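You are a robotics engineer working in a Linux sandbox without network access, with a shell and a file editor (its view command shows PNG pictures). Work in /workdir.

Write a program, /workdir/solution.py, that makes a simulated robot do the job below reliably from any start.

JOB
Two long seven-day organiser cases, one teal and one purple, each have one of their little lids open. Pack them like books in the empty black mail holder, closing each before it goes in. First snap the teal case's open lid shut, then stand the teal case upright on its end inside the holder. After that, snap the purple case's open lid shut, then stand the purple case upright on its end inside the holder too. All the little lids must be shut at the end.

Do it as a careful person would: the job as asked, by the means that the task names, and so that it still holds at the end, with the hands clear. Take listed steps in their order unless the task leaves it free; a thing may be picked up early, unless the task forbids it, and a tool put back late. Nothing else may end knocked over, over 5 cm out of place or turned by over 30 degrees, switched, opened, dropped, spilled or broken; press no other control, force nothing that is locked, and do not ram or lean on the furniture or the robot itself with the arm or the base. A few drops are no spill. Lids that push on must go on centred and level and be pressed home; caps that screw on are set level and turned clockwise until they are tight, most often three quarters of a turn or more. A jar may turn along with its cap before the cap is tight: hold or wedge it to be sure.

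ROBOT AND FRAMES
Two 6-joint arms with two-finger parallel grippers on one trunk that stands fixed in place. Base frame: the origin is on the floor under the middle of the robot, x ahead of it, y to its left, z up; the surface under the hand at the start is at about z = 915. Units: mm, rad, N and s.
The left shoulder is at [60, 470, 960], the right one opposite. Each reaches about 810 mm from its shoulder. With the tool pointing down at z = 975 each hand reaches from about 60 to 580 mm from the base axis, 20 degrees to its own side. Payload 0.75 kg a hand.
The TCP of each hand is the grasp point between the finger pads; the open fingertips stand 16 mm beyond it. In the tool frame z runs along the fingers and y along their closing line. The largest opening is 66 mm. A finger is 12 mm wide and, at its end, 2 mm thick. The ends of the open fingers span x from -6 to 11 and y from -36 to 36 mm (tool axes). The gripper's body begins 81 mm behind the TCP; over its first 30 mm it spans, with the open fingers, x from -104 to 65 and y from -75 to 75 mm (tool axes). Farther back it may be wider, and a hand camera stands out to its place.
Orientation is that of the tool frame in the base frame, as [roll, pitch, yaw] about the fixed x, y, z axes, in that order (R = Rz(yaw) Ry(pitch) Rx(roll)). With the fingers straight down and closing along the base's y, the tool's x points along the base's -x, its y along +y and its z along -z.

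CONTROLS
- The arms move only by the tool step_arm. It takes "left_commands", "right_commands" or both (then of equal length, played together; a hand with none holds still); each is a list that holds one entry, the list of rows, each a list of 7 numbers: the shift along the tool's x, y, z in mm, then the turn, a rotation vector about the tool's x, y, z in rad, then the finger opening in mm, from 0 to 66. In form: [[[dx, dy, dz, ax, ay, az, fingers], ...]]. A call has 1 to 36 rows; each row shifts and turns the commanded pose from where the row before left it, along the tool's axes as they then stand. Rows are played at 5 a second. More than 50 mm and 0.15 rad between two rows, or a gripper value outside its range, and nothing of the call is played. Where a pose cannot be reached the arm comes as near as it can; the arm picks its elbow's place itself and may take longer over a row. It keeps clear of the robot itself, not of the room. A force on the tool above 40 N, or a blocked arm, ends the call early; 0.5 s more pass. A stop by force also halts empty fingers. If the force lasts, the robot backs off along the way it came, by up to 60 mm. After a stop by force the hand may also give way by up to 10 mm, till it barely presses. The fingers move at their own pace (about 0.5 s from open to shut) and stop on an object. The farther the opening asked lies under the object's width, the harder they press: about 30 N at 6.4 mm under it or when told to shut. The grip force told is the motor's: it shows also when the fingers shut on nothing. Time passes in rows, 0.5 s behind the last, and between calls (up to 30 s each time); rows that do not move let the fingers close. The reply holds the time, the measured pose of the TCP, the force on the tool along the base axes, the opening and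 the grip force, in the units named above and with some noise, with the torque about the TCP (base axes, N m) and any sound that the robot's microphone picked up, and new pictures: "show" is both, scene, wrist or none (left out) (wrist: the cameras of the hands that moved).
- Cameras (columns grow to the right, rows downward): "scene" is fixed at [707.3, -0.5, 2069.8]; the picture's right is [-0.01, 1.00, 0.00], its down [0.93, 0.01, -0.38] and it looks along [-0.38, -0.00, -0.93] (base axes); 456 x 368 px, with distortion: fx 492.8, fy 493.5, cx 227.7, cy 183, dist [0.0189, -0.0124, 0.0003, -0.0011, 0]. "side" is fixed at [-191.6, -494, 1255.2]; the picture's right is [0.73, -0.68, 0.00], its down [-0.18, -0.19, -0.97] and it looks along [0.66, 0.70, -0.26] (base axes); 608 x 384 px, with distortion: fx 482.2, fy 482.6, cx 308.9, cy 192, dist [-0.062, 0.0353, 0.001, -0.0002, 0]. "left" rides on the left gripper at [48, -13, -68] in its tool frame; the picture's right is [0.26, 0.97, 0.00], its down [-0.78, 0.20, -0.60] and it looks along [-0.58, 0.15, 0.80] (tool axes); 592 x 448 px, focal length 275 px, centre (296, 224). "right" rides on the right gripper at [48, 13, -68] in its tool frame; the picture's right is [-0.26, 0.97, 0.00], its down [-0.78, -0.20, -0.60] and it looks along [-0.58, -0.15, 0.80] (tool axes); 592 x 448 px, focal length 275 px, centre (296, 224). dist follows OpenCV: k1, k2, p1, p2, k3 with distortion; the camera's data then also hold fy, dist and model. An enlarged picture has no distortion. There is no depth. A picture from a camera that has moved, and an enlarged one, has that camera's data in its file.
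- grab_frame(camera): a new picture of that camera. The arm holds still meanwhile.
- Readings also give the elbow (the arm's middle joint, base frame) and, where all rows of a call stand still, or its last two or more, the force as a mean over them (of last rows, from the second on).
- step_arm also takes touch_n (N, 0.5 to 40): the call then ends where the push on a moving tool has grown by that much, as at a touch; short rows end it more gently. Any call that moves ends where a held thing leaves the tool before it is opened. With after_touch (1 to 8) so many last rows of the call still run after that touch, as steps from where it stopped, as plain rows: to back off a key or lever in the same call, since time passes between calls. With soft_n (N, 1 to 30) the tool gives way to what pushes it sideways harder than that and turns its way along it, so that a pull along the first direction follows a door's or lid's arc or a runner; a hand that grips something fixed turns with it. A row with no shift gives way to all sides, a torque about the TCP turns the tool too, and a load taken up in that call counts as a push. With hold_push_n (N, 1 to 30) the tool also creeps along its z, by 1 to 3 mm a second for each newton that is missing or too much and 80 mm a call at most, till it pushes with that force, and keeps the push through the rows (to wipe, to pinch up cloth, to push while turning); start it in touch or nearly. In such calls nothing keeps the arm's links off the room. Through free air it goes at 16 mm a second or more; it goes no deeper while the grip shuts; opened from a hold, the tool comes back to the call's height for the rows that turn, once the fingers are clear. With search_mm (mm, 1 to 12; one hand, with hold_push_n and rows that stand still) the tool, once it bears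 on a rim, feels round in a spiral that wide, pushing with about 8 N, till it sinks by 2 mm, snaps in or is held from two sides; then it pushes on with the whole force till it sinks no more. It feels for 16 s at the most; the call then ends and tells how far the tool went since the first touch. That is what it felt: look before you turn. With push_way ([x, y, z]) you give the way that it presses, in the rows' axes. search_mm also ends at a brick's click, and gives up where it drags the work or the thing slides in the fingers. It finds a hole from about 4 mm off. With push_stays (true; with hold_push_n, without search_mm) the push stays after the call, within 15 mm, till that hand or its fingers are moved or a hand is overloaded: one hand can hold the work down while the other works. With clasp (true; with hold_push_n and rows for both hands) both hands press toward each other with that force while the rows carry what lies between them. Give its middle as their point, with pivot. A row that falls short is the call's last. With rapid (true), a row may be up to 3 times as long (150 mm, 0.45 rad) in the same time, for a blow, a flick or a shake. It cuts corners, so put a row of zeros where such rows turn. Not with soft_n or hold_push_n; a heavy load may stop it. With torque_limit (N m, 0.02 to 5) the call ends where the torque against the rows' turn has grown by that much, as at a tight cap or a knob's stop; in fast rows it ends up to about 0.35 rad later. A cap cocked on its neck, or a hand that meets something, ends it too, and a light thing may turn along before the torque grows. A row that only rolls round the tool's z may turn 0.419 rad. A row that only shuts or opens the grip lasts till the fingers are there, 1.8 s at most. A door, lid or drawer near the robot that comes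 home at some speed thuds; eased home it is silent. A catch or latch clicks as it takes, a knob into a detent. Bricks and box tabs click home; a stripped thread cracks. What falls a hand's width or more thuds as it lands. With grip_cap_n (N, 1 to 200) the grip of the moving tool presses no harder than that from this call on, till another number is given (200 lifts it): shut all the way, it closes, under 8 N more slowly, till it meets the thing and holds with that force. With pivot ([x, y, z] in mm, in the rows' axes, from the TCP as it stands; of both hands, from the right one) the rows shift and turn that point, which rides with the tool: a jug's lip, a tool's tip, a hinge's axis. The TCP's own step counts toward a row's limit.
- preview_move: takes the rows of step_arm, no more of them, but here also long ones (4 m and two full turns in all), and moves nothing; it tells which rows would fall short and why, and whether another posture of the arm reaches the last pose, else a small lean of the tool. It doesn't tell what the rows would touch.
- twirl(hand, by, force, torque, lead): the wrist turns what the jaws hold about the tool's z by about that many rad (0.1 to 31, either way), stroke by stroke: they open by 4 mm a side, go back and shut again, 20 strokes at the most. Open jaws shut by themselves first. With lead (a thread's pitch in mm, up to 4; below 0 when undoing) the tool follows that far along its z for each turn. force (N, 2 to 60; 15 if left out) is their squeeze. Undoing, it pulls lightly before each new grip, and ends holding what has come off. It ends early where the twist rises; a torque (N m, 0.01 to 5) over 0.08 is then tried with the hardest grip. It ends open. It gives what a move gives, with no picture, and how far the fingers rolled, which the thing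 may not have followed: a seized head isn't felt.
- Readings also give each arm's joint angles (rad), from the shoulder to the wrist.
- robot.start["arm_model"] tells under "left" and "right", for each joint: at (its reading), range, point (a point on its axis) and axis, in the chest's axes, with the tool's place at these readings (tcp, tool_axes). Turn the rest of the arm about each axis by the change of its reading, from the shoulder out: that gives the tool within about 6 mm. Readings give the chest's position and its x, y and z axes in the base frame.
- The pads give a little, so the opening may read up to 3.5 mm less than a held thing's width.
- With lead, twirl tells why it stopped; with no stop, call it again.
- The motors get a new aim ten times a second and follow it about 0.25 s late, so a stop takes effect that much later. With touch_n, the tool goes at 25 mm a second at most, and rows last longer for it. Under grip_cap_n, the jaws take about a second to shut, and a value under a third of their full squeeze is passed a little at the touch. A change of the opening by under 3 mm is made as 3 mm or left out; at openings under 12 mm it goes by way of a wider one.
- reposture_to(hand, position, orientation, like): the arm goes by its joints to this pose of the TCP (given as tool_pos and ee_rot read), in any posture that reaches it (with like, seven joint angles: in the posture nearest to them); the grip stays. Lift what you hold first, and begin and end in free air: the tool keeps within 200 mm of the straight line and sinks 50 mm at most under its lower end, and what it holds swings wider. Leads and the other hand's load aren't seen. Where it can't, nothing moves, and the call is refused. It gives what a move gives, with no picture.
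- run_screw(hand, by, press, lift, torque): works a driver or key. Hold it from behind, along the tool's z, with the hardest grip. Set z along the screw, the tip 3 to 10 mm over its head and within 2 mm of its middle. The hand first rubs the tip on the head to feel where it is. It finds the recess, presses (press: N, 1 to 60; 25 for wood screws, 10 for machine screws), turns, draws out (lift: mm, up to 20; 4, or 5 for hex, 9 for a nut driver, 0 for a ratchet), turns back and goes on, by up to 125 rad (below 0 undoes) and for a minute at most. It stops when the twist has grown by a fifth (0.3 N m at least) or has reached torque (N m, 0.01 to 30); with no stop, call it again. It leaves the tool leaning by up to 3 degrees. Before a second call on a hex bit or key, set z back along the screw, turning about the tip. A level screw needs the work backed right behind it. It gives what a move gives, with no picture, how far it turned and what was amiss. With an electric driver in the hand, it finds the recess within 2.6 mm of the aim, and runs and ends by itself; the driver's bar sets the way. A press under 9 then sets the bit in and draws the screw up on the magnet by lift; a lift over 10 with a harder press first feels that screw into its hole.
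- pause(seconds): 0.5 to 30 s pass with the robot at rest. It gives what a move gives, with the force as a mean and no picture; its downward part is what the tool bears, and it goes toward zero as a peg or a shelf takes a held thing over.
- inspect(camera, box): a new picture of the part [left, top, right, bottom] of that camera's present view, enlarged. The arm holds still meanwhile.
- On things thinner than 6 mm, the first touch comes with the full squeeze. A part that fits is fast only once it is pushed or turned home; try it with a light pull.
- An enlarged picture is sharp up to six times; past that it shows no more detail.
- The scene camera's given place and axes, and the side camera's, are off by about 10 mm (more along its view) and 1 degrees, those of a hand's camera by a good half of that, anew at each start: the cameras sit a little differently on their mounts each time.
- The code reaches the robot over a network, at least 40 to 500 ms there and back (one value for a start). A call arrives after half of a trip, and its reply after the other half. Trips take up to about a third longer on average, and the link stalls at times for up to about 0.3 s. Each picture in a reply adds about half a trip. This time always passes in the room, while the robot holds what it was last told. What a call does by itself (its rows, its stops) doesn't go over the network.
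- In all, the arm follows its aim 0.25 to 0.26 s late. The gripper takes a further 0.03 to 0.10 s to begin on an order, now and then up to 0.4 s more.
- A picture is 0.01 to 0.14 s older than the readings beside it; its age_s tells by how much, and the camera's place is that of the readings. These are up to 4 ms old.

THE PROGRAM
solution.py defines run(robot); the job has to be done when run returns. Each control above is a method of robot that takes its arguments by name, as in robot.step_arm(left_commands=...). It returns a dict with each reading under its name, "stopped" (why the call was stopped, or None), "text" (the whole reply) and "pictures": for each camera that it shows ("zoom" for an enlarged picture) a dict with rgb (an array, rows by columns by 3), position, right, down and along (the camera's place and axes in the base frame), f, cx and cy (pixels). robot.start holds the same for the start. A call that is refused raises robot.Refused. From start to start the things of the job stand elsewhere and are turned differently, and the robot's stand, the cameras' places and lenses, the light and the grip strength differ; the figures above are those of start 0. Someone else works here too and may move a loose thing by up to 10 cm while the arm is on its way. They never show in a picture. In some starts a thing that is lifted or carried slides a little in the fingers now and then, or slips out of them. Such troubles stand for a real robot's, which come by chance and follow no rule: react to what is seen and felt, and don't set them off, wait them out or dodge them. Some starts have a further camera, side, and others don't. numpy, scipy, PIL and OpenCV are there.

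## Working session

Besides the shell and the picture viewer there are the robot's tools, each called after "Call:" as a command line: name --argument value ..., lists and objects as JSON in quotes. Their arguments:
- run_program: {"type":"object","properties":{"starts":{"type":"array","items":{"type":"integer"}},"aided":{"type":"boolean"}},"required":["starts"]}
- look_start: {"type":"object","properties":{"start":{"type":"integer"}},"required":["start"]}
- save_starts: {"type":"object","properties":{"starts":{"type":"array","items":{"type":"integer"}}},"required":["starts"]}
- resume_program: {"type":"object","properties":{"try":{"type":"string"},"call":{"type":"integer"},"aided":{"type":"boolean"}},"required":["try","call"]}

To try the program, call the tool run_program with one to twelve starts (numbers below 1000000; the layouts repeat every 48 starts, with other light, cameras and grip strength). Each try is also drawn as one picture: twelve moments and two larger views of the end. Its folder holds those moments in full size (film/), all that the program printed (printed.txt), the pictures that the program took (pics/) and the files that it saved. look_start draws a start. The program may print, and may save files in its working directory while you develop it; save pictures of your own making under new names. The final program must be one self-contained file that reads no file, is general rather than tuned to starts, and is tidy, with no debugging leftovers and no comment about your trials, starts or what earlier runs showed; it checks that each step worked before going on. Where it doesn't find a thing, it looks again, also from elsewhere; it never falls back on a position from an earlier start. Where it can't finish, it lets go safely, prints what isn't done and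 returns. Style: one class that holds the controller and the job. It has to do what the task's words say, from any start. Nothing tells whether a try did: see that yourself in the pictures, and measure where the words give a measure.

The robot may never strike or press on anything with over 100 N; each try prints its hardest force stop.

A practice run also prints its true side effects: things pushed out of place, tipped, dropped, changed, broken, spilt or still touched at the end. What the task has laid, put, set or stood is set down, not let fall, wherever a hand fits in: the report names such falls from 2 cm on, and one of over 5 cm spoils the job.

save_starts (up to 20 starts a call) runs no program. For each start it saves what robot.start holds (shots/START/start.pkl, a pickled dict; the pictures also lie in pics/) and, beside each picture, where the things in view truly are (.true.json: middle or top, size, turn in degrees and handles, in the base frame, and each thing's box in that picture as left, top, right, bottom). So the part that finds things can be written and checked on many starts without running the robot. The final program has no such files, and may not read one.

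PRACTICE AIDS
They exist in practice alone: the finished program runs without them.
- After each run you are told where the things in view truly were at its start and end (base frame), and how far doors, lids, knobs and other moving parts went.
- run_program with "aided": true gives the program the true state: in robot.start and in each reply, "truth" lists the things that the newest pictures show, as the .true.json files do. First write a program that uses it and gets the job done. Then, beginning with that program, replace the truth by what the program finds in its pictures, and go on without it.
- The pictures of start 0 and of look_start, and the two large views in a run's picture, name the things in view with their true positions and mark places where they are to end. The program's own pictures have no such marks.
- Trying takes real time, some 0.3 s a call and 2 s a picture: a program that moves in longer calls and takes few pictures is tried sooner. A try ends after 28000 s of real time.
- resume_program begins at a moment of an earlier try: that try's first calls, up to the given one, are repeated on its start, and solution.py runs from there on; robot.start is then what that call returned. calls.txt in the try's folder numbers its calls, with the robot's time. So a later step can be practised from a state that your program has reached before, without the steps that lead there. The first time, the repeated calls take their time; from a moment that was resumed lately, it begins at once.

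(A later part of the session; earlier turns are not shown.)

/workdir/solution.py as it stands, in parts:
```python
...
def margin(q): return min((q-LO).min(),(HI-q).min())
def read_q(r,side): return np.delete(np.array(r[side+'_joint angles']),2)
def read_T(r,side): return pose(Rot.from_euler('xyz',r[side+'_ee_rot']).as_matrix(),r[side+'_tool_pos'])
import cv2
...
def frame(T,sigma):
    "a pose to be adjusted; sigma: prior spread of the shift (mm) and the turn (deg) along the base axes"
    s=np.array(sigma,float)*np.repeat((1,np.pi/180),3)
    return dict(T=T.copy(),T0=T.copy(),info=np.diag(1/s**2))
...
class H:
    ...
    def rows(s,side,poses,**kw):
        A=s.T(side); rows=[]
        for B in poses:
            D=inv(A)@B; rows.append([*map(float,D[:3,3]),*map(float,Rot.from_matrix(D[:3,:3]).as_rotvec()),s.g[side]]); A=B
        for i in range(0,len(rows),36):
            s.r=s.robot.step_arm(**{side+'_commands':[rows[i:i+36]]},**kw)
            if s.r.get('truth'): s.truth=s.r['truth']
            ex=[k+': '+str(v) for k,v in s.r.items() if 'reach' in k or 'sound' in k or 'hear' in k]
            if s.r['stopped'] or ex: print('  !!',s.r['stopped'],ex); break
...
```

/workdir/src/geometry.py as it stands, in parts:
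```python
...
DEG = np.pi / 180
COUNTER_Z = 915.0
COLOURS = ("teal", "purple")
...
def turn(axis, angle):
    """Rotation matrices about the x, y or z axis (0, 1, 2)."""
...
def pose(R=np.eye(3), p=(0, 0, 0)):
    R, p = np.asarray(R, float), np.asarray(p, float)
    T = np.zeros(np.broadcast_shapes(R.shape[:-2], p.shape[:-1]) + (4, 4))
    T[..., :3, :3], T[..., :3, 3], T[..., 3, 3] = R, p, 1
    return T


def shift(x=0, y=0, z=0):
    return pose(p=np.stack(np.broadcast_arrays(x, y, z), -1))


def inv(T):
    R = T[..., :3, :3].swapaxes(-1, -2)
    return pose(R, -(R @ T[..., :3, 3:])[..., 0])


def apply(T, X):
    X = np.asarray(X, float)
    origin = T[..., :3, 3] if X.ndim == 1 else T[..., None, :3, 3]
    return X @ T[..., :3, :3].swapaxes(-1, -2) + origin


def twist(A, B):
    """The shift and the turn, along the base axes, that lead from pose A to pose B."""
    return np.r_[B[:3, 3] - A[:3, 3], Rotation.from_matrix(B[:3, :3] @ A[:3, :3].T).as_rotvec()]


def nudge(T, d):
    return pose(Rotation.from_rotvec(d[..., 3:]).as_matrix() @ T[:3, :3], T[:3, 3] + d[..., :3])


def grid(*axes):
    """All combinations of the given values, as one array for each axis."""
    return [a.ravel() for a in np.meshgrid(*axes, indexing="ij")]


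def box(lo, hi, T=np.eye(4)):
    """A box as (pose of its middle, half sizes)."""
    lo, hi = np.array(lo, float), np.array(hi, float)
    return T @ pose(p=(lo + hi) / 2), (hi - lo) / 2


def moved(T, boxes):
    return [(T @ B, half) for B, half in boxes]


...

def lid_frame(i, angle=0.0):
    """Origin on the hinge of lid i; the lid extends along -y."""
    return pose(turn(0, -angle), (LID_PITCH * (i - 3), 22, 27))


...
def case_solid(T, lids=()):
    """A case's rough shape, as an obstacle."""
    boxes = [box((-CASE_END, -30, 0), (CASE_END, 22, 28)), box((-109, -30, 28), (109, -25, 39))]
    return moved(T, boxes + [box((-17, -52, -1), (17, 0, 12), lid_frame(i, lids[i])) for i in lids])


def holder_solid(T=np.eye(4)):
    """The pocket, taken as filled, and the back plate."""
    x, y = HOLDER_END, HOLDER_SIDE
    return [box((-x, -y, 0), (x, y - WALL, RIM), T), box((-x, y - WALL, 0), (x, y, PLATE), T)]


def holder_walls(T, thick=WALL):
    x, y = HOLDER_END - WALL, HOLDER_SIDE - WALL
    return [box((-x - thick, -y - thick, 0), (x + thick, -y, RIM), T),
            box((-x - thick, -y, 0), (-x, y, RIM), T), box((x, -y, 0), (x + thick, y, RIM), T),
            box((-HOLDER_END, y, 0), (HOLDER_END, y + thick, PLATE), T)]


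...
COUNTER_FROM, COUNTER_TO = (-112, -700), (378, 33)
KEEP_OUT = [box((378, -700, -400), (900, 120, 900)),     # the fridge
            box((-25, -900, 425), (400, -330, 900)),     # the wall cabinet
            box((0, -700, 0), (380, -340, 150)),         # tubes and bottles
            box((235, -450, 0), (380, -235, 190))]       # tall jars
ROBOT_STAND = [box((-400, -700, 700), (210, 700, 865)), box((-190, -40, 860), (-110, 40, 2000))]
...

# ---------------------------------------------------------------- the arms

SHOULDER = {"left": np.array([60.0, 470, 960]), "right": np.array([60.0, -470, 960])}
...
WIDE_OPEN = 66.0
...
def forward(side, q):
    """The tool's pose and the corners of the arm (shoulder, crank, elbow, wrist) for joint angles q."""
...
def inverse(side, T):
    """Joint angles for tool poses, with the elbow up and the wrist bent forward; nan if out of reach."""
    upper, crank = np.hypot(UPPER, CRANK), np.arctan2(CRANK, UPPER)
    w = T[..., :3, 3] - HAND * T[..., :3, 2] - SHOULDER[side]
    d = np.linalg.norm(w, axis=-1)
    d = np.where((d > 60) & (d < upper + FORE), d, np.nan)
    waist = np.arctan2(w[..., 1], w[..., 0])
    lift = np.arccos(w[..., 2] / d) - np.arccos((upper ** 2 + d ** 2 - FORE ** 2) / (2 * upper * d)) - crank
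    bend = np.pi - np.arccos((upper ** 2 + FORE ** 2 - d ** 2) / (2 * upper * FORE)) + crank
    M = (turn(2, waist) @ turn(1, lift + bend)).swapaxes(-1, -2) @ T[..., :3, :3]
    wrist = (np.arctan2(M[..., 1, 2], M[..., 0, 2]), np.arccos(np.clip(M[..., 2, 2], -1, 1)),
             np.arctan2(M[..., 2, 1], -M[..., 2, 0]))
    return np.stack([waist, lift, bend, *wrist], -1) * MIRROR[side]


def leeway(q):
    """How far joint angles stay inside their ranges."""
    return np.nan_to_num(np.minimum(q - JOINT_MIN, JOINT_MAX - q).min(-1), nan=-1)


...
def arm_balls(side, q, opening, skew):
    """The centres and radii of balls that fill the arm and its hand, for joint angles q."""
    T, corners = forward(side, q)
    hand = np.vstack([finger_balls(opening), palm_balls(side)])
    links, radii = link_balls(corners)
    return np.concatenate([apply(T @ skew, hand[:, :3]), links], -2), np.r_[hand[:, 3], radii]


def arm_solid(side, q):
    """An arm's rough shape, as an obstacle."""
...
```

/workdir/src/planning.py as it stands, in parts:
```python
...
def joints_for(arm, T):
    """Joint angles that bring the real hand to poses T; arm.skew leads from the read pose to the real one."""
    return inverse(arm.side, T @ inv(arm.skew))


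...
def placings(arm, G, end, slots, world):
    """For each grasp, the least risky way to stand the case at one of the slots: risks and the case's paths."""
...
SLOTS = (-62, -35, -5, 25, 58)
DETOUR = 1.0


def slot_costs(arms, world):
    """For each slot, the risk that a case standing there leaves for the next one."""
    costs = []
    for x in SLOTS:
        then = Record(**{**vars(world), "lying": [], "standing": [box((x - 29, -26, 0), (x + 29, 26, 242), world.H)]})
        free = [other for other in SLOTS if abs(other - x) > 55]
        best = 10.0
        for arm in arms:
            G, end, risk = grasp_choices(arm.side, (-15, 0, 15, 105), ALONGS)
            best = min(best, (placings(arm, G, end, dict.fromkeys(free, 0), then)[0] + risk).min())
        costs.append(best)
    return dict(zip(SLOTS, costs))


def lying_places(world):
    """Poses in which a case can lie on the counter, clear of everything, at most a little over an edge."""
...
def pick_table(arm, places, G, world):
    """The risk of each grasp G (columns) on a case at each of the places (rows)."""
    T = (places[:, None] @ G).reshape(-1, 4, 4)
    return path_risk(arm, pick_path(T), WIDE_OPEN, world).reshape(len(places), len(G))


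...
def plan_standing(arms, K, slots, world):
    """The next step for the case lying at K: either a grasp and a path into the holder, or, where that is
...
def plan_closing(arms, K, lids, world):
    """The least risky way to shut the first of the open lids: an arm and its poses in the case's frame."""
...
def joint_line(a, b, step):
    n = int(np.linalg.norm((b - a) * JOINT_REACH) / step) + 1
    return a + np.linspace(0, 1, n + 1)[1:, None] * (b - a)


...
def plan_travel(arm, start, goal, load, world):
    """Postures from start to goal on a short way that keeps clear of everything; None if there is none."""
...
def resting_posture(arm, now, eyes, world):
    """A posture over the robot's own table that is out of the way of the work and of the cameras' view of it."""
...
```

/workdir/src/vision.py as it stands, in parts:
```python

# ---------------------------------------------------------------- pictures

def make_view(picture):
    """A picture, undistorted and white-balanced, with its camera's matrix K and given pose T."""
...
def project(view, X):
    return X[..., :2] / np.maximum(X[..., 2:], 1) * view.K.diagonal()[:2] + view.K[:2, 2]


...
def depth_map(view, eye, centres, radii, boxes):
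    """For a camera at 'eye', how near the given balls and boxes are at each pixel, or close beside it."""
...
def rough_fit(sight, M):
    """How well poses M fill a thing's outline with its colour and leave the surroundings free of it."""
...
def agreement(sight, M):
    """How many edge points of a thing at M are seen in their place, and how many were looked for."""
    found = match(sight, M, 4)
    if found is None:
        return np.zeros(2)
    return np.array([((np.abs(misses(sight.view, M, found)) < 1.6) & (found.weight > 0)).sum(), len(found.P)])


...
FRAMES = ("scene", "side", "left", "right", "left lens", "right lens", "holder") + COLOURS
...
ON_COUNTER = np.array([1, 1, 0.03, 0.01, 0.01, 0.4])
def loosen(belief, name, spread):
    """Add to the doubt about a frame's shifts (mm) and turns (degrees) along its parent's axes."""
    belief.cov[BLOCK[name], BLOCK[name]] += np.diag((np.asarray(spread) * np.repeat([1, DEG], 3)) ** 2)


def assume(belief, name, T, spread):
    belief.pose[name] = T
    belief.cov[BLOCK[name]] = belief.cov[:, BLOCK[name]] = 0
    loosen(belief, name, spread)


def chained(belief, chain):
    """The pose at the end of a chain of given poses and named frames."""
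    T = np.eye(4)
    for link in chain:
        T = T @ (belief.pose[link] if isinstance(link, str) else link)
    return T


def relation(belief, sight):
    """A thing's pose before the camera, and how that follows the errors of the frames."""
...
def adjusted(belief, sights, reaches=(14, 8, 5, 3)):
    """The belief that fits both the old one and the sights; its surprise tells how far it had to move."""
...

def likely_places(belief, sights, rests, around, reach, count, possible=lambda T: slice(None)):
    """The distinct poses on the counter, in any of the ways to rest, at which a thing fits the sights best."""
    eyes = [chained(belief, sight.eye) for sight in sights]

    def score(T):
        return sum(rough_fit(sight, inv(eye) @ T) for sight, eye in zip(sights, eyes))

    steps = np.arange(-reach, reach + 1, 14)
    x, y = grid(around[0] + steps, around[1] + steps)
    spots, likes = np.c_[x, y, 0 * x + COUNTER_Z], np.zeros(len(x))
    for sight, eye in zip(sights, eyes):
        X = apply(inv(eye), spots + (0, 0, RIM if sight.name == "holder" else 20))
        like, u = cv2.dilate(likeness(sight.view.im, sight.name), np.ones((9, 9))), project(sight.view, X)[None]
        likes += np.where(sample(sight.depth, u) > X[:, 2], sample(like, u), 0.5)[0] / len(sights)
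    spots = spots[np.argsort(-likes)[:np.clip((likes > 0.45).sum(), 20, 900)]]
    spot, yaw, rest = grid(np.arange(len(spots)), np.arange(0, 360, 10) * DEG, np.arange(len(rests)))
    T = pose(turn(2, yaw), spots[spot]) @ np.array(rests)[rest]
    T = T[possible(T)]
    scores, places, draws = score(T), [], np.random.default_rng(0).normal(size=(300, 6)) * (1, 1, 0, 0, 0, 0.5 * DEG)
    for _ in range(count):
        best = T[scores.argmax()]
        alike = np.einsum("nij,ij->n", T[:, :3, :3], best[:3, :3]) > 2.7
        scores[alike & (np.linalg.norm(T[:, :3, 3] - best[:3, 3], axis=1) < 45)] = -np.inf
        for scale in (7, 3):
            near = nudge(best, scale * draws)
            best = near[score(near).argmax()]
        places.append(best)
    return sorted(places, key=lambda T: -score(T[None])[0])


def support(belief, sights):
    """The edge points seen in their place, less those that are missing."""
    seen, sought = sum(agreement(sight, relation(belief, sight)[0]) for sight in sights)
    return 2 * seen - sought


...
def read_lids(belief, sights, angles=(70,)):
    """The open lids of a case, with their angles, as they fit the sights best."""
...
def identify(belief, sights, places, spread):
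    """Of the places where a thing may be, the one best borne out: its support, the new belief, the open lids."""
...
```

```bash
cd /workdir; cat > src/job.py <<'E'


# ---------------------------------------------------------------- the job

class Packer:
    """Drives the robot through the job. A step that doesn't go as planned raises RuntimeError."""

    def __init__(self, robot):
        self.robot, self.now = robot, robot.start
        views = {name: make_view(picture) for name, picture in robot.start["pictures"].items()}
        self.cameras = {name: views[name] for name in ("scene", "side") if name in views}
        self.belief = Record(pose=dict.fromkeys(FRAMES, np.eye(4)), cov=np.eye(6 * len(FRAMES)))
        for name, view in self.cameras.items():
            assume(self.belief, name, view.T, (8, 8, 8, 0.7, 0.7, 0.7))
        self.arms = [Record(side=side, skew=np.eye(4), opening=WIDE_OPEN, avoid=[], home=None, seen_at=None)
                     for side in SHOULDER]
        for arm in self.arms:
            arm.lens = inv(self.reading(arm)) @ views[arm.side].T
            assume(self.belief, arm.side, np.eye(4), (5, 5, 5, 3, 3, 3))
            assume(self.belief, arm.side + " lens", arm.lens, (4, 4, 5, 0.4, 0.4, 0.4))
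        self.lids = {}         # the things found so far, each with its open lids
        self.packed = []       # the cases that stand in the holder
        self.held = None       # the case in the fingers: its colour, the arm, the grasp and the plan
        self.corner = None     # where the holder first stood, once it has been moved
        self.slots = None      # the places along the holder for the first case, with their costs

    # ------------------------------------------------------------ where things are

    def reading(self, arm):
        R = Rotation.from_euler("xyz", self.now[arm.side + "_ee_rot"]).as_matrix()
        return pose(R, self.now[arm.side + "_tool_pos"])

    def joints(self, arm):
        return np.delete(self.now[arm.side + "_joint angles"], 2)

    def width(self, arm):
        return self.now[arm.side + "_width"]

    def hand(self, arm):
        return self.reading(arm) @ arm.skew

    def other(self, arm):
        return self.arms[arm is self.arms[0]]

    def chain(self, name):
        if self.held and name == self.held.colour:
            return [self.reading(self.held.arm), self.held.arm.side, name, inv(self.held.grasp)]
        return ["holder", name] if name in self.packed else [name]

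    def where(self, name):
        return chained(self.belief, self.chain(name))

    def grasp(self):
        """The hand in the held case's frame."""
        return inv(self.where(self.held.colour)) @ self.hand(self.held.arm)

    def shape(self, name):
        T = self.where(name)
        return holder_walls(T) if name == "holder" else case_solid(T, self.lids[name])

    def world(self, without=None):
        """The obstacles, as planning needs them."""
        H = self.where("holder")
        room = H if self.corner is None else self.corner
        cases = [colour for colour in COLOURS if colour != without]
        return Record(H=H, room=room, holder=holder_solid(H), fixed=moved(room, KEEP_OUT) + ROBOT_STAND,
                      counter=box((*COUNTER_FROM, -400), (*COUNTER_TO, 0), room),
                      standing=[b for colour in cases if colour in self.packed for b in self.shape(colour)],
                      lying=[b for colour in cases if colour not in self.packed for b in self.shape(colour)])

    # ------------------------------------------------------------ looking

    def believe(self, belief):
        self.belief = belief
        for arm in self.arms:
            arm.skew = belief.pose[arm.side]

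    def wide_shots(self, margin=70):
        """Pictures of the fixed cameras, enlarged round the things found, each with the chain to its camera."""
        corners = np.array(list(product((-1, 1), repeat=3)))
        points = [apply(T, corners * half) for name in self.lids for T, half in self.shape(name)]
        shots = []
        for camera, whole in self.cameras.items():
            X = apply(inv(self.belief.pose[camera]), np.vstack(points))
            u, rim = project(whole, X), margin * whole.K[0, 0] / X[:, 2].mean()
            half = min(((np.ptp(u, axis=0) + 2 * rim) / whole.size).max(), 1) * whole.size / 2
            middle = np.clip((u.min(0) + u.max(0)) / 2, half, whole.size - half)
            part = np.r_[middle - half, middle + half].round().astype(int).tolist()
            view = make_view(self.robot.inspect(camera=camera, box=part)["pictures"]["zoom"])
            shots.append((view, [camera, inv(whole.T) @ view.T]))
        return shots

    def whole_shots(self):
        return [(make_view(self.robot.grab_frame(camera=camera)["pictures"][camera]), [camera])
                for camera in self.cameras]

    def hand_shot(self, arm):
        view = make_view(self.robot.grab_frame(camera=arm.side)["pictures"][arm.side])
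        return view, [view.T @ inv(arm.lens), arm.side, arm.side + " lens"]

    def sights(self, shots, names):
        balls = [arm_balls(arm.side, self.joints(arm), self.width(arm), arm.skew) for arm in self.arms]
        centres, radii = map(np.concatenate, zip(*balls))
        sights = []
        for (view, eye), name in product(shots, names):
            others = [b for other in self.lids if other != name for b in self.shape(other)]
            sights.append(Record(name=name, lids=self.lids.get(name, {}), view=view, eye=eye, thing=self.chain(name),
                                 depth=depth_map(view, chained(self.belief, eye), centres, radii, others)))
        return sights

    def finger_sight(self, arm, shot):
        view, eye = shot
        return Record(name="fingers", opening=self.width(arm), view=view, eye=eye, thing=eye[:2],
                      depth=np.full(view.im.shape[:2], 1e4, np.float32))

    def calibrate(self, arm):
        """Find out how the hand's camera sits on its mount, from its view of the fingers."""
        sights = []
        for opening in (35, WIDE_OPEN):
            self.grip(arm, opening)
            sights.append(self.finger_sight(arm, self.hand_shot(arm)))
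        self.believe(adjusted(self.belief, sights, (8, 5, 3)))

    def find(self, name, shots):
        """Search the whole counter for a thing."""
        def beside_cases(H):
            return np.all([on_counter((inv(H) @ self.where(colour))[:, :2, 3], (0, 0, 0, 70)) for colour in COLOURS], 0)

        sights = self.sights(shots, [name])
        if name == "holder":
            possible = beside_cases if self.corner is None else None
            places = likely_places(self.belief, sights, [np.eye(4)], self.where(COLOURS[1])[:2, 3], 450, 5, possible)
        else:
            places = likely_places(self.belief, sights, [np.eye(4)], (350, 0), 500, 3)
        score, belief, lids = identify(self.belief, sights, places, 30 * ON_COUNTER)
        if score < 15:
            raise RuntimeError(f"{title(name)} is not to be seen")
        self.believe(belief)
        self.lids[name] = lids

    def has_moved(self, name, shots):
        """Whether a thing on the counter is now better seen somewhere else; if so, it is believed to be there."""
        sights, here = self.sights(shots, [name]), self.where(name)
        places = likely_places(self.belief, sights, [rest_of(here)], here[:2, 3], 140, 2)
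        fits = sum(rough_fit(sight, inv(chained(self.belief, sight.eye)) @ np.array([here] + places)) for sight in sights)
        best = twist(here, places[0])
        if fits[1] < fits[0] + 0.05 or np.linalg.norm(best[:2]) < 9 and abs(np.sin(best[5])) < 0.07:
            return False
        score, belief, lids = identify(self.belief, sights, places, 10 * ON_COUNTER)
        if score < max(identify(self.belief, sights, [here], 2 * ON_COUNTER)[0], 0) + 40:
            return False
        if name == "holder" and self.corner is None:
            self.corner = here
        self.believe(belief)
        return True

    def look(self, arm=None, wide=True):
        """Bring the belief up to date with the fixed cameras (if wide) and with that of the given arm."""
        if arm and arm.seen_at is None:
            self.calibrate(arm)
        shots = self.wide_shots() if wide else []
        loose = [name for name in self.lids if self.chain(name) == [name]]
        displaced = [name for name in loose if wide and self.has_moved(name, shots)]
        for name in loose:
            loosen(self.belief, name, ON_COUNTER)
        if arm:
            shots.append(self.hand_shot(arm))
            way = 0 if arm.seen_at is None else min(np.linalg.norm(self.joints(arm) - arm.seen_at), 1)
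            loosen(self.belief, arm.side, np.repeat([1 + 4 * way, 0.7 + 2 * way], 3))
            arm.seen_at = self.joints(arm)
        if self.held:
            loosen(self.belief, self.held.colour, (3, 0.5, 3, 0.7, 4, 0.7))
        sights = self.sights(shots, self.lids)
        self.believe(adjusted(self.belief, sights + ([self.finger_sight(arm, shots[-1])] if arm and not self.held else [])))
        if displaced:
            raise RuntimeError(f"{title(displaced[0])} has been moved")
        return {name: [sight for sight in sights if sight.name == name] for name in self.lids}

    def confirm(self, sights):
        """Make sure that a thing was seen where it is believed to be."""
        if max(support(self.belief, [sight]) for sight in sights) < 10:
            raise RuntimeError(f"{title(sights[0].name)} is not seen where it should be")

    def survey(self):
        """Find the three things, move both arms out of the way and look at the things again."""
        if len(self.lids) < 3:
            shots = self.whole_shots()
            for colour in COLOURS:
                self.find(colour, shots)
            self.find("holder", self.wide_shots(300))
        for arm in self.arms:
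            self.park(arm)
        shots = self.wide_shots(150)
        for name in self.lids:
            if name not in self.packed:
                self.find(name, shots)
        for arm in self.arms:
            arm.avoid = arm_solid(self.other(arm).side, self.other(arm).home)

    # ------------------------------------------------------------ moving

    def play(self, arm, poses, step=12, **options):
        """Move the hand through the given poses, at most 'step' mm a row; the reply's text."""
        here, rows = self.reading(arm), []
        for goal in poses @ inv(arm.skew):
            d = twist(here, goal)
            count = int(max(np.linalg.norm(d[:3]), 280 * np.linalg.norm(d[3:])) / step) + 1
            for T in nudge(here, d * np.arange(1, count + 1)[:, None] / count):
                rows.append([*twist(np.eye(4), inv(here) @ T).tolist(), float(arm.opening)])
                here = T
        text = ""
        for first in range(0, len(rows), 36):
            self.now = self.robot.step_arm(**{arm.side + "_commands": [rows[first:first + 36]]}, **options)
            text += self.now["text"]
            if self.now["stopped"] or "out of reach" in text:
                raise RuntimeError(self.now["stopped"] or f"the {arm.side} arm fell short")
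        return text

    def move(self, arm, T, within=2.0, step=12):
        """Move the hand straight to T, and make up for what the soft joints fall short."""
        for _ in range(3):
            self.play(arm, T[None], step)
            miss = size_of(twist(self.hand(arm), T))
            if miss < within:
                return
        if miss > within + 7:
            raise RuntimeError(f"the {arm.side} hand is held up")

    def grip(self, arm, opening):
        arm.opening = opening
        self.play(arm, np.array([self.hand(arm)] * 2))

    def press(self, arm, force):
        """Let the hand sink straight down till it presses with that force; the reply's text."""
        down = -self.hand(arm)[2, :3]
        return self.play(arm, np.array([self.hand(arm)] * 8), hold_push_n=force, push_way=down.tolist())

    def travel(self, arm, goal):
        """Take the arm to a posture, round all obstacles."""
        held = self.held if self.held and self.held.arm is arm else None
        load, world = held and inv(self.grasp()), self.world(held and held.colour)
        mover = Record(**{**vars(arm), "avoid": arm_solid(self.other(arm).side, self.joints(self.other(arm)))})
        way = plan_travel(mover, self.joints(arm), goal, load, world) if leeway(goal) > -0.05 else None
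        if way is None:
            raise RuntimeError(f"there is no clear way for the {arm.side} arm")
        for a, b in zip(way, way[1:]):
            q = joint_line(a, b, 25 if held else 32)
            for part in np.array_split(q, len(q) // 12 + 1):
                self.play(arm, forward(arm.side, part)[0] @ arm.skew, 40)

    def reach(self, arm, T):
        self.park(self.other(arm))
        self.travel(arm, joints_for(arm, T))
        self.move(arm, T, 4)

    def park(self, arm):
        if arm.home is None:
            eyes = [self.belief.pose[camera][:3, 3] for camera in self.cameras]
            arm.home = resting_posture(arm, self.joints(arm), eyes, self.world())
        if np.abs(self.joints(arm) - arm.home).max() > 0.15:
            self.travel(arm, arm.home)

    # ------------------------------------------------------------ the steps

    def shut_lid(self, colour):
        """Sweep an open lid forward with the fingertips and press it till it clicks."""
        plan = plan_closing(self.arms, self.where(colour), self.lids[colour], self.world(colour))
        if plan.risk > TOO_RISKY:
            raise RuntimeError(f"the open lid of {title(colour)} is out of reach")
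        arm, lid = plan.arm, min(self.lids[colour])
        self.reach(arm, self.where(colour) @ plan.path[0])
        self.confirm(self.look(arm)[colour])
        self.grip(arm, 0)
        self.move(arm, self.where(colour) @ plan.path[0], 3)
        self.move(arm, self.where(colour) @ plan.path[1])
        self.look(arm, wide=False)
        self.move(arm, self.where(colour) @ plan.path[1])
        heard = self.play(arm, self.where(colour) @ plan.path[2:], 5)
        for force in (9, 13, 18, 24, 30):
            if "click" not in heard:
                heard += self.press(arm, force)
        self.play(arm, np.array([shift(z=45) @ self.hand(arm), self.where(colour) @ plan.path[0]]))
        self.grip(arm, WIDE_OPEN)
        self.lids[colour].pop(lid)
        sights = self.look(arm)[colour]
        self.lids[colour] = read_lids(self.belief, sights, (20, 45, 70))
        if "click" not in heard:
            self.lids[colour].setdefault(lid, 4.5 * DEG)
        if lid in self.lids[colour]:
            raise RuntimeError(f"the lid of {title(colour)} has not snapped shut")

    def take(self, colour):
        """Pick a case up, in the grasp that suits its way into the holder."""
        world = self.world(colour)
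        if not self.packed and self.slots is None:
            self.slots = slot_costs(self.arms, world)
        slots = dict.fromkeys(SLOTS, 0) if self.packed else self.slots
        plan = plan_standing(self.arms, self.where(colour), slots, world)
        if plan.risk > TOO_RISKY:
            raise RuntimeError(f"there is no safe grasp on {title(colour)}")
        arm, plan.slots, plan.start = plan.arm, slots, self.where(colour)
        self.reach(arm, self.where(colour) @ plan.grasp @ shift(z=-55))
        self.confirm(self.look(arm)[colour])
        self.move(arm, self.where(colour) @ plan.grasp @ shift(z=-36))
        self.confirm(self.look(arm, wide=False)[colour])
        self.move(arm, self.where(colour) @ plan.grasp @ shift(z=-32), 1.5)
        self.move(arm, self.where(colour) @ plan.grasp, step=8)
        self.grip(arm, 0)
        if not 42 < self.width(arm) < 56:
            raise RuntimeError(f"the fingers have missed {title(colour)}")
        grasp = inv(self.where(colour)) @ self.hand(arm)
        grasp[1, 3] = plan.grasp[1, 3]
        self.held = Record(colour=colour, arm=arm, grasp=grasp, plan=plan)
        assume(self.belief, colour, np.eye(4), (2, 1.5, 2, 3, 3, 3))
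        self.play(arm, shift(z=50) @ self.hand(arm)[None], 8)
        self.confirm(self.look(arm)[colour])

    def steer(self, target, within):
        """Bring the held case, by sight, to the pose that target() gives."""
        arm, colour = self.held.arm, self.held.colour
        for _ in range(4):
            self.move(arm, target() @ self.grasp(), 1.5, 8)
            self.confirm(self.look(arm)[colour])
            miss = size_of(twist(self.where(colour), target()))
            if miss < within:
                return
        if miss > 2.5 * within:
            raise RuntimeError(f"{title(colour)} doesn't follow the hand")

    def let_go(self):
        """Set the held case down on what lies just under it, open the fingers and draw them back."""
        arm, colour = self.held.arm, self.held.colour
        self.press(arm, 2)
        T, self.held = self.where(colour), None
        assume(self.belief, colour, T, (4, 4, 2, 2, 2, 3))
        self.grip(arm, WIDE_OPEN)
        self.play(arm, self.hand(arm) @ shift(z=-50)[None], 6)

    def lay_down(self, goal):
        """Lay the held case on the counter, at the goal or as near it as its grasp allows."""
        arm, colour, world = self.held.arm, self.held.colour, self.world(self.held.colour)
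        places = np.concatenate([[goal], lying_places(world)])
        off = np.abs(places - goal)[:, :3] * (100, 100, 100, 1)
        place = places[(pick_table(arm, places, self.grasp()[None], world)[:, 0] + 0.1 * off.max((1, 2))).argmin()]
        self.reach(arm, shift(z=45) @ place @ self.grasp())
        self.confirm(self.look(arm)[colour])
        self.steer(lambda: shift(z=14) @ place, 4)
        self.let_go()
        assume(self.belief, colour, place, 6 * ON_COUNTER)
        self.confirm(self.look(arm)[colour])

    def way_in(self):
        """The held case's path into the holder, in the holder's frame; None if its grasp allows no safe one."""
        held, world = self.held, self.world(self.held.colour)
        risk, path = placings(held.arm, self.grasp()[None], np.sign(held.plan.path[-1][2, :1]), held.plan.slots, world)
        return inv(world.H) @ path[0] if risk[0] < held.plan.risk + 8 else None

    def stand(self, path):
        """Lower the held case along its path into the holder and leave it standing there."""
        arm, colour = self.held.arm, self.held.colour
        self.reach(arm, shift(z=15) @ self.where("holder") @ path[0] @ self.grasp())
        seen = self.look(arm)
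        self.confirm(seen[colour])
        self.confirm(seen["holder"])
        path = self.way_in()
        if path is None:
            raise RuntimeError(f"{title(colour)} can't go in as it is held")
        for k, within in ((0, 5), (1, None), (2, 5), (3, None), (4, 3)):
            if within:
                self.steer(lambda: self.where("holder") @ path[k], within)
            else:
                self.move(arm, self.where("holder") @ path[k] @ self.grasp(), 3, 8)
        self.let_go()
        assume(self.belief, colour, inv(self.where("holder")) @ self.where(colour), (4, 4, 2, 3, 3, 3))
        self.packed.append(colour)
        self.confirm(self.look(arm)[colour])

    def advance(self, colour):
        """Take the next step with a case."""
        if self.held:
            plan = self.held.plan
            path = None if plan.path is None else self.way_in()
            if path is not None:
                self.stand(path)
            else:
                self.lay_down(plan.start if plan.goal is None else plan.goal)
        elif self.lids[colour]:
            self.shut_lid(colour)
        else:
            self.take(colour)

    def run(self):
        self.survey()
        for colour in COLOURS:
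            for _ in range(8):
                if colour not in self.packed:
                    self.advance(colour)
        for arm in self.arms:
            self.park(arm)
        self.look()


def run(robot):
    Packer(robot).run()
E
python - <<'E'
s=open('/workdir/src/geometry.py').read()
s=s.replace('''def grid(*axes):''','''def size_of(d):
    """A twist's size in mm; its turn counts as at the end of a case."""
    return max(np.linalg.norm(d[:3]), 120 * np.linalg.norm(d[3:]))


def grid(*axes):''')
s=s.replace('''def lid_frame(i, angle=0.0):''','''def title(name):
    return "the holder" if name == "holder" else f"the {name} case"


def rest_of(T):
    """What is left of a pose on the counter without its place and heading."""
    return pose(turn(2, -np.arctan2(T[1, 0], T[0, 0])) @ T[:3, :3], (0, 0, T[2, 3] - COUNTER_Z))


def lid_frame(i, angle=0.0):''')
s=s.replace('''# ---------------------------------------------------------------- the arms
''','''def on_counter(P, margins=(0, 0, 0, 0)):
    """Whether points (x, y) of the workplace lie over the counter, so far inside its edges."""
    return (P > np.add(COUNTER_FROM, margins[:2])).all(-1) & (P < np.subtract(COUNTER_TO, margins[2:])).all(-1)


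# ---------------------------------------------------------------- the arms
''')
open('/workdir/src/geometry.py','w').write(s)
s=open('/workdir/src/vision.py').read()
s=s.replace("possible=lambda T: slice(None)):","possible=None):").replace("    T = T[possible(T)]\n","    T = T[possible(T)] if possible else T\n")
open('/workdir/src/vision.py','w').write(s)
s=open('/workdir/src/planning.py').read()
s=s.replace("DETOUR = 1.0\n","DETOUR, TOO_RISKY = 1.0, 60.0\n")
s=s.replace("    return dict(zip(SLOTS, costs))","    return dict(zip(SLOTS, np.subtract(costs, min(costs))))")
open('/workdir/src/planning.py','w').write(s)
E
cat > dev/trace.py <<'E'


# ======== dev only: tracing
import pickle,time,functools,traceback,os
np.set_printoptions(suppress=True,linewidth=200,precision=1)
DAYS=['sunday','monday','tuesday','wednesday','thursday','friday','saturday']
def true_case(T,name):
    A,B=[],[]
    for t in T:
        w=t['name'].split()
        if w[-1]=='lid' and w[-2] in DAYS and (w[0]=='spare')==(name=='purple'):
            F=lid_frame(DAYS.index(w[-2]),np.radians(t['now']))
            A+=[F[:3,3],apply(F,(0,-49.3,6.5)),F[:3,3]+(100,0,0)]; p=np.array(t['pivot'])
            B+=[p,t['handles'][0],p-100*np.array(t['axis'])]
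    if not A: return None
    A,B=np.array(A),np.array(B,float); R=Rotation.align_vectors(B-B.mean(0),A-A.mean(0))[0].as_matrix()
    return pose(R,B.mean(0)-R@A.mean(0))
def true_pose(T,name):
    if name!='holder': return true_case(T,name)
    for t in T:
        if t['name']=='mail holder': return pose(turn(2,np.radians(t['yaw'])),(*t.get('centre',t.get('top'))[:2],915))
def f6(d): return '('+' '.join(f'{x:.0f}' for x in d[:3])+'|'+' '.join(f'{x:.1f}' for x in np.degrees(d[3:]))+')'
class Rec:
    def __init__(s,robot): s.r=robot; s.start=robot.start; s.Refused=robot.Refused; s.log=[]; s.truth={}; s.n=0
    def __getattr__(s,name):
        def call(**kw):
            r=getattr(s.r,name)(**kw); s.n+=1; s.log.append((name,kw,r))
            if name=='step_arm': s.truth={}
            for n in('holder',)+COLOURS:
                T=true_pose(r.get('truth') or [],n)
                if T is not None: s.truth[n]=T
            ex=[k for k in r if 'heard' in k or 'reach' in k or 'fell' in k]
            if ex or r.get('stopped'): out('     !',s.n,ex,r.get('stopped'))
            return r
        return call
LINES=[]
def out(*a): LINES.append(' '.join(map(str,a)))
def traced(name,post=None,pre=None):
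    f=getattr(Packer,name)
    def g(self,*a,**k):
        if pre: pre(self,*a,**k)
        r=f(self,*a,**k)
        if post: post(self,r,*a,**k)
        return r
    setattr(Packer,name,g)
def errs(self):
    tr=self.robot.truth; txt=''
    for n in self.lids:
        if n in tr: txt+=f" e{n[0]}{f6(twist(tr[n],self.where(n)))}"
    return txt
def after_look(self,r,arm=None,wide=True):
    txt=f"   look #{self.robot.n} s{self.belief.surprise:.1f}"
    for n,S in r.items(): txt+=f" {n[0]}:"+','.join('%d/%d'%tuple(agreement(s,relation(self.belief,s)[0])) for s in S)
    if arm: txt+=' skew'+f6(twist(np.eye(4),arm.skew))
    if self.held: txt+=' slip'+f6(twist(np.eye(4),self.belief.pose[self.held.colour]))+f' w{self.width(arm or self.held.arm)}'
    out(txt+errs(self))
    if DRAW: DRAW(self,r)
DRAW=None
traced('look',after_look)
traced('find',lambda s,r,n,sh: out(f'  found {n} #{s.robot.n}',f6(twist(np.eye(4),s.where(n))),s.lids[n] and {i:round(a/DEG) for i,a in s.lids[n].items()},errs(s)))
traced('calibrate',lambda s,r,a: out('  lens',a.side,f6(twist(a.lens,s.belief.pose[a.side+' lens']))))
traced('move',lambda s,r,a,T,*x,**k: size_of(twist(s.hand(a),T))>4 and out(f'   move #{s.robot.n} miss',f6(twist(T,s.hand(a)))))
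def _pp(s,a,f): s._z=s.hand(a)
traced('press',lambda s,r,a,f: out(f'   press {f} #{s.robot.n}',f6(twist(s._z,s.hand(a))),s.now[a.side+'_ft_force']),_pp)
for _n in('survey','shut_lid','take','lay_down','stand','let_go','recover','park'):
    if hasattr(Packer,_n) and _n!='park': traced(_n,pre=lambda s,*a,_n=_n,**k: out(f"{_n} {a[0] if a and isinstance(a[0],str) else ''} #{s.robot.n} t={s.now['clock']:.0f}"))
def traced_plan(name,show):
    f=globals()[name]
    def g(*a,**k):
        t=time.time(); p=f(*a,**k); out(f'  {name} {time.time()-t:.0f}s',show(p,*a)); return p
    globals()[name]=g
def h3(K,H): K=inv(H)@K; return f"({K[0,3]:.0f},{K[1,3]:.0f},{np.degrees(np.arctan2(K[1,0],K[0,0])):.0f})"
def show_standing(p,arms,K,slots,w):
    if not np.isfinite(p.risk): return 'none'
    t=f"{p.arm.side} risk {p.risk:.1f} from {h3(K,w.room)} grasp {p.grasp[:3,3]} z{p.grasp[:3,2]} x{p.grasp[:3,0]}"
    if p.goal is not None: return t+' goal '+h3(p.goal,w.room)
    P=inv(w.H)@p.path; return t+f" slot {P[-1][:2,3]} facing {np.degrees(np.arctan2(-P[-1][1,2],-P[-1][0,2])):.0f} tilt {np.degrees(np.arcsin(P[0][0,0])):.0f}"
traced_plan('plan_standing',show_standing)
traced_plan('plan_closing',lambda p,*a: f"{p.arm.side} risk {p.risk:.1f} z{p.path[0][:3,2]} x{p.path[0][:3,0]}")
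_print=print
def print(*a): out('PRINT',*a); _print(*a)
def run(robot):
    r=Rec(robot); t=time.time(); p=None
    try: p=Packer(r); p.run()
    except Exception: out(traceback.format_exc()[-900:]); _print(LINES[-1])
    finally:
        out(f'end #{r.n} real {time.time()-t:.0f}s')
        if not os.environ.get('REPLAY'):
            open('trace.txt','w').write('\n'.join(LINES)+'\n'); pickle.dump((robot.start,r.log),open('log.pkl','wb'))
E
cat > src/mk.sh <<'E'
#!/bin/bash
# mk.sh [trace]
cd /workdir; cat src/geometry.py src/vision.py src/planning.py src/job.py > solution.py
for x in "$@"; do cat dev/$x.py >> solution.py; done
python -c "compile(open('solution.py').read(),'s','exec')"
E
chmod +x src/mk.sh; src/mk.sh trace; wc -l solution.py
```

```text
1441 solution.py
```

Call:
run_program --starts '[22]' --aided true

```text
start 22: the program ran to its end; ended at 245 s after 179 calls; force stops 0; side effects: none; picture: runs/009_start22/film.png
truly, at the start (base frame, mm): wednesday lid middle [375.0, -122.0, 971.0], turned to 70.0 degrees (shut 0.0, open 110.0); pill organiser middle [373.0, -134.0, 928.0], turned -7.0 degrees; mail holder top [375.0, 20.0, 919.0], turned 0.0 degrees; spare friday lid middle [503.0, -199.0, 971.0], turned to 70.0 degrees (shut 0.0, open 110.0); pill organiser middle [435.0, -213.0, 928.0], turned 2.0 degrees; craft glue bottle middle [455.0, -450.0, 990.0], turned 180.0 degrees; sun lotion tube middle [405.0, -365.0, 965.0], turned -155.0 degrees; hand cream tube middle [470.0, -345.0, 982.0], turned -165.0 degrees; supplement bottle middle [580.0, -465.0, 970.0], turned 180.0 degrees; powder jar middle [605.0, -375.0, 982.0], turned -120.0 degrees; spare tuesday lid middle [401.0, -222.0, 943.0], turned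 to -0.0 degrees (shut 0.0, open 110.0); spare monday lid middle [367.0, -223.0, 943.0], turned to -0.0 degrees (shut 0.0, open 110.0); spare wednesday lid middle [435.0, -221.0, 943.0], turned to -0.0 degrees (shut 0.0, open 110.0); spare sunday lid middle [333.0, -224.0, 943.0], turned to -0.0 degrees (shut 0.0, open 110.0); spare thursday lid middle [469.0, -220.0, 943.0], turned to -0.0 degrees (shut 0.0, open 110.0); spare saturday lid middle [537.0, -218.0, 943.0], turned to -0.0 degrees (shut 0.0, open 110.0)
truly, at the end (base frame, mm): wednesday lid middle [428.0, 12.0, 1038.0], turned to 0.0 degrees (shut 0.0, open 110.0); pill organiser middle [436.0, 28.0, 1038.0], turned 67.0 degrees; mail holder top [375.0, 20.0, 919.0], turned 0.0 degrees; spare friday lid middle [337.0, 14.0, 970.0], turned to 0.0 degrees (shut 0.0, open 110.0); pill organiser middle [347.0, 28.0, 1038.0], turned -88.0 degrees; spare monday lid middle [337.0, 14.0, 1106.0], turned to 0.0 degrees (shut 0.0, open 110.0); spare sunday lid middle [337.0, 14.0, 1140.0], turned to 0.0 degrees (shut 0.0, open 110.0); spare tuesday lid middle [337.0, 14.0, 1072.0], turned to 0.0 degrees (shut 0.0, open 110.0); spare wednesday lid middle [337.0, 14.0, 1038.0], turned to 0.0 degrees (shut 0.0, open 110.0); spare thursday lid middle [337.0, 14.0, 1004.0], turned to 0.0 degrees (shut 0.0, open 110.0)
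truly, parts that move: wednesday lid turns from 0 (shut) to 110 (open) degrees: 70 at the start, -0 to 70 on the way, 0 at the end; spare friday lid turns from 0 (shut) to 110 (open) degrees: 70 at the start, -0 to 70 on the way, 0 at the end; spare tuesday lid turns from 0 (shut) to 110 (open) degrees: -0 at the start, -0 to -0 on the way, 0 at the end; spare monday lid turns from 0 (shut) to 110 (open) degrees: -0 at the start, -0 to -0 on the way, 0 at the end; spare wednesday lid turns from 0 (shut) to 110 (open) degrees: -0 at the start, -0 to -0 on the way, 0 at the end; spare sunday lid turns from 0 (shut) to 110 (open) degrees: -0 at the start, -0 to -0 on the way, 0 at the end; spare thursday lid turns from 0 (shut) to 110 (open) degrees: -0 at the start, -0 to -0 on the way, 0 at the end; spare saturday lid turns from 0 (shut) to 110 (open) degrees: -0 at the start, -0 to -0 on the way, 0 at the end
```

```bash
cd /workdir; cat runs/009_start22/trace.txt | cut -c1-250
```

```text
survey  #0 t=0
  found teal #2 (374 -139 915|-0.0 0.1 -7.9) {3: 70}  et(1 -4 -0|0.8 0.0 -0.4)
  found purple #2 (436 -216 915|-0.0 0.1 1.5) {5: 70}  et(1 -3 -0|0.8 -0.0 -0.3) ep(1 -3 -0|0.6 0.1 -0.2)
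  found holder #4 (377 12 915|0.1 0.0 -0.5) {}  et(1 -9 -0|0.8 0.1 -0.3) ep(1 -9 -0|0.6 0.1 -0.3) eh(2 -8 0|0.1 0.0 -0.5)
  found teal #15 (375 -143 915|-0.0 0.1 -7.9) {3: 70}  et(3 -9 -0|0.8 0.0 -0.5) ep(2 -9 -0|0.7 0.1 -0.2) eh(3 -9 0|0.1 0.0 -0.6)
  found purple #15 (439 -222 915|-0.0 0.0 1.4) {5: 70}  et(4 -8 -0|0.8 0.0 -0.5) ep(4 -9 -0|0.7 0.0 -0.3) eh(4 -8 0|0.1 0.0 -0.6)
  found holder #15 (381 11 915|0.1 0.1 -0.4) {}  et(5 -9 -0|0.8 -0.0 -0.5) ep(5 -10 -0|0.7 0.0 -0.3) eh(6 -9 0|0.1 0.1 -0.4)
shut_lid teal #15 t=27
  plan_closing 0s right risk 0.1 z[ 0.  0. -1.] x[1. 0. 0.]
  lens right (2 -1 3|-0.0 -0.0 -0.1)
   look #26 s2.8 t:66/72,194/221,99/105 p:248/275,165/208,36/47 h:111/146,191/194,102/117 skew(2 4 -3|1.2 -0.3 6.3) et(3 -3 -0|0.7 -0.1 -0.1) ep(4 -3 -0|0.6 0.0 -0.1) eh(4 -2 0|0.1 0.2 -0.0)
   look #33 s1.3 t:83/109 p:31/34 h:23/26 skew(2 3 -3|1.1 -0.5 6.2) et(4 -3 -0|0.7 -0.1 -0.2) ep(4 -3 -0|0.6 0.0 -0.0) eh(4 -2 -0|0.1 0.2 -0.1)
   press 9 #36 (1 0 -7|1.4 -1.2 0.0) [6.7, 9.5, 15.1]
     ! 37 ['heard'] None
   press 13 #37 (0 0 -2|0.6 -0.6 0.0) [5.7, 7.1, 19.8]
   look #42 s0.8 t:58/71,188/222,165/255 p:251/275,158/210,30/40 h:112/146,189/192,82/92 skew(1 3 -3|1.2 -0.1 6.1) et(4 -3 -0|0.6 -0.1 -0.1) ep(4 -3 -0|0.5 -0.0 -0.1) eh(4 -2 0|0.2 0.2 0.1)
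take teal #42 t=68
  plan_standing 2s right risk 0.8 from (-2,-155,-8) grasp [-65.  -4.  24.] z[ 0.  0. -1.] x[-1.  0.  0.] slot [62.  19.5] facing 90 tilt 0
   look #51 s1.1 t:49/54,158/190,234/258 p:259/285,154/209,154/174 h:118/168,170/173,11/11 skew(-1 0 -2|-0.4 0.4 6.4) et(3 -1 -0|0.6 -0.1 -0.1) ep(3 -1 -0|0.5 0.0 -0.1) eh(3 -0 0|0.2 0.2 0.1)
   look #54 s0.4 t:251/279 p:109/121 h:9/9 skew(-1 0 -2|-0.4 0.4 6.3) et(3 -1 -0|0.6 -0.1 -0.1) ep(3 -1 -0|0.5 0.0 -0.0) eh(3 -0 0|0.2 0.2 0.1)
   look #61 s0.9 t:62/66,108/131,209/263 p:239/277,159/209,55/61 h:118/168,174/177,0/0 skew(-0 1 -2|-0.3 0.6 6.4) slip(-0 -1 -0|0.3 -0.5 -0.7) w49.1 et(3 -1 -1|0.3 -0.2 -0.2) ep(3 -1 -0|0.5 0.0 -0.0) eh(3 -0 0|0.2 0.1 0.1)
stand  #61 t=99
   look #70 s1.4 t:27/38,154/197,222/266 p:120/126,187/241,0/0 h:85/95,177/185,12/20 skew(4 1 -4|-1.2 0.9 5.5) slip(0 -1 0|0.1 -0.5 -1.0) w49.1 et(1 1 0|-0.1 -0.8 -1.2) ep(2 0 -1|0.8 -0.2 -0.1) eh(2 0 0|0.2 0.2 0.1)
   look #76 s1.2 t:44/56,156/199,232/266 p:112/121,177/241,0/0 h:91/104,170/176,20/39 skew(4 1 -4|-1.8 0.8 5.5) slip(-1 -0 -0|-0.1 -0.6 -0.8) w49.1 et(0 1 1|-0.0 -1.1 -1.2) ep(2 -0 -1|0.8 -0.2 0.1) eh(2 0 0|0.2 0.1 0.1)
   look #82 s1.0 t:22/31,143/185,221/264 p:120/133,173/225,0/0 h:87/110,161/175,25/35 skew(4 3 -4|-1.7 0.9 5.5) slip(-0 -1 -0|-0.1 -0.6 -0.7) w49.1 et(2 1 2|0.1 -1.0 -1.7) ep(2 -0 -0|0.5 -0.0 0.0) eh(2 0 0|0.2 0.1 0.2)
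   look #87 s1.0 t:17/30,87/128,175/264 p:122/132,160/208,0/0 h:88/123,166/180,42/51 skew(3 4 -4|-2.0 0.8 5.6) slip(-1 -1 -0|0.1 -0.6 -0.7) w49.1 et(3 1 1|0.3 -0.8 -2.3) ep(2 -1 -0|0.5 0.0 -0.1) eh(2 0 0|0.2 0.1 0.2)
let_go  #87 t=124
   press 2 #88 (-0 1 -13|0.6 -0.2 0.1) [2.6, 2.2, 6.9]
   look #93 s1.3 t:22/51,151/178,159/178 p:158/177,153/207,0/0 h:91/131,169/192,99/136 skew(2 4 -5|-0.9 0.6 5.9) et(3 -0 1|-0.0 -0.5 -1.7) ep(2 -1 -0|0.5 0.0 0.0) eh(2 1 0|0.2 0.1 0.2)
shut_lid purple #93 t=132
  plan_closing 0s right risk 0.3 z[ 0.5 -0.2 -0.8] x[-0.9 -0.1 -0.5]
   look #101 s1.1 t:17/49,157/191,0/0 p:99/113,159/208,84/91 h:106/152,177/192,0/0 skew(1 1 -3|-0.1 -0.1 6.0) et(2 0 1|-0.1 -0.7 -2.0) ep(2 -0 -0|0.5 0.0 0.1) eh(1 1 0|0.2 0.1 0.2)
   look #106 s0.5 t:0/0 p:105/115 h:0/0 skew(1 1 -3|-0.2 -0.2 5.9) et(2 0 1|-0.1 -0.7 -2.0) ep(2 -0 -0|0.5 0.0 0.1) eh(1 1 0|0.2 0.1 0.2)
     ! 111 ['heard'] None
   press 9 #111 (1 -1 -2|0.6 -1.2 0.2) [6.3, 10.4, 14.2]
   look #116 s5.1 t:17/49,156/190,0/0 p:96/120,166/235,125/143 h:106/151,177/192,0/0 skew(1 1 -3|-1.3 -0.2 5.8) et(2 0 1|-0.1 -0.7 -2.2) ep(1 1 -0|0.5 0.0 0.8) eh(1 1 0|0.2 0.1 0.2)
take purple #116 t=165
  plan_standing 2s right risk 0.6 from (60,-240,0) grasp [-70.6  -4.   23. ] z[ 0.5  0.  -0.9] x[0.9 0.  0.5] slot [-27.7  15.1] facing 80 tilt 0
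   look #123 s1.4 t:17/47,157/189,0/0 p:238/257,133/161,116/131 h:111/153,179/194,0/0 skew(-0 1 -3|0.4 -0.7 5.9) et(2 0 1|-0.1 -0.8 -2.5) ep(2 0 -0|0.4 0.0 0.4) eh(1 1 0|0.2 0.1 0.1)
   look #127 s0.3 t:0/0 p:123/145 h:0/0 skew(-0 1 -3|0.5 -0.7 5.9) et(2 0 1|-0.1 -0.8 -2.5) ep(2 0 -0|0.4 0.0 0.4) eh(1 1 0|0.2 0.1 0.1)
   look #135 s1.1 t:22/59,149/161,0/0 p:199/211,25/39,148/175 h:103/152,190/204,0/0 skew(-1 1 -3|0.2 -0.0 6.3) slip(1 -1 -1|-0.6 0.5 0.0) w49.4 et(3 0 1|-0.1 -0.8 -2.6) ep(2 -0 -1|0.1 -0.1 -0.2) eh(1 1 0|0.2 0.1 0.2)
stand  #135 t=195
   look #143 s1.1 t:23/47,137/159,3/10 p:29/47,167/178,137/177 h:49/86,139/149,10/10 skew(-4 2 -4|0.5 -0.6 6.1) slip(0 -1 -0|-0.3 0.8 -0.2) w49.4 et(2 0 1|-0.1 -0.7 -2.6) ep(0 1 1|-0.5 -0.3 -0.8) eh(1 1 0|0.2 0.1 0.1)
   look #149 s0.9 t:21/48,130/153,19/20 p:21/32,159/175,135/175 h:52/93,128/141,13/13 skew(-4 2 -4|1.0 -0.7 6.5) slip(0 -1 -1|-0.3 0.8 -0.2) w49.4 et(2 0 1|-0.1 -0.7 -2.6) ep(0 1 0|-0.3 -0.2 -1.5) eh(1 1 0|0.2 0.1 0.1)
   look #154 s1.1 t:23/47,95/109,85/95 p:17/26,136/152,142/176 h:69/111,125/137,11/12 skew(-3 2 -4|1.5 -0.6 6.8) slip(1 -1 -1|-0.3 0.9 -0.0) w49.4 et(2 0 1|-0.1 -0.7 -2.6) ep(-0 1 0|-0.6 0.1 -2.1) eh(1 1 -0|0.2 0.1 0.1)
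   look #161 s1.6 t:22/48,43/53,71/80 p:16/25,84/96,145/174 h:75/122,138/157,11/12 skew(-3 1 -4|1.7 -0.5 6.6) slip(1 -1 -0|-0.1 1.3 -0.0) w49.4 et(2 0 1|-0.1 -0.7 -2.5) ep(0 0 0|-0.7 -0.3 -2.0) eh(1 1 0|0.2 0.1 0.1)
   look #167 s1.0 t:16/35,43/53,64/71 p:8/16,90/104,144/174 h:75/122,139/156,9/12 skew(-3 1 -4|1.6 -0.5 6.5) slip(-0 -1 -1|-0.1 1.0 0.1) w49.4 et(2 0 1|-0.1 -0.7 -2.5) ep(1 0 0|-0.6 -0.3 -2.1) eh(1 1 0|0.2 0.1 0.1)
let_go  #167 t=227
   press 2 #168 (1 2 -14|0.5 -0.4 0.1) [2.7, 2.0, 6.4]
   look #173 s1.7 t:16/35,37/45,99/117 p:17/39,137/151,127/148 h:82/143,181/192,28/41 skew(-2 1 -5|1.2 -0.4 6.5) et(2 0 1|-0.0 -0.7 -2.4) ep(1 0 1|0.1 -0.4 -2.0) eh(1 1 -0|0.2 0.1 0.2)
   look #179 s0.5 t:19/48,65/77 p:18/42,20/24 h:99/169,79/93 et(2 1 1|-0.0 -0.8 -2.5) ep(0 0 1|0.3 -0.4 -1.6) eh(0 1 -0|0.2 0.1 0.1)
end #179 real 1005s
```

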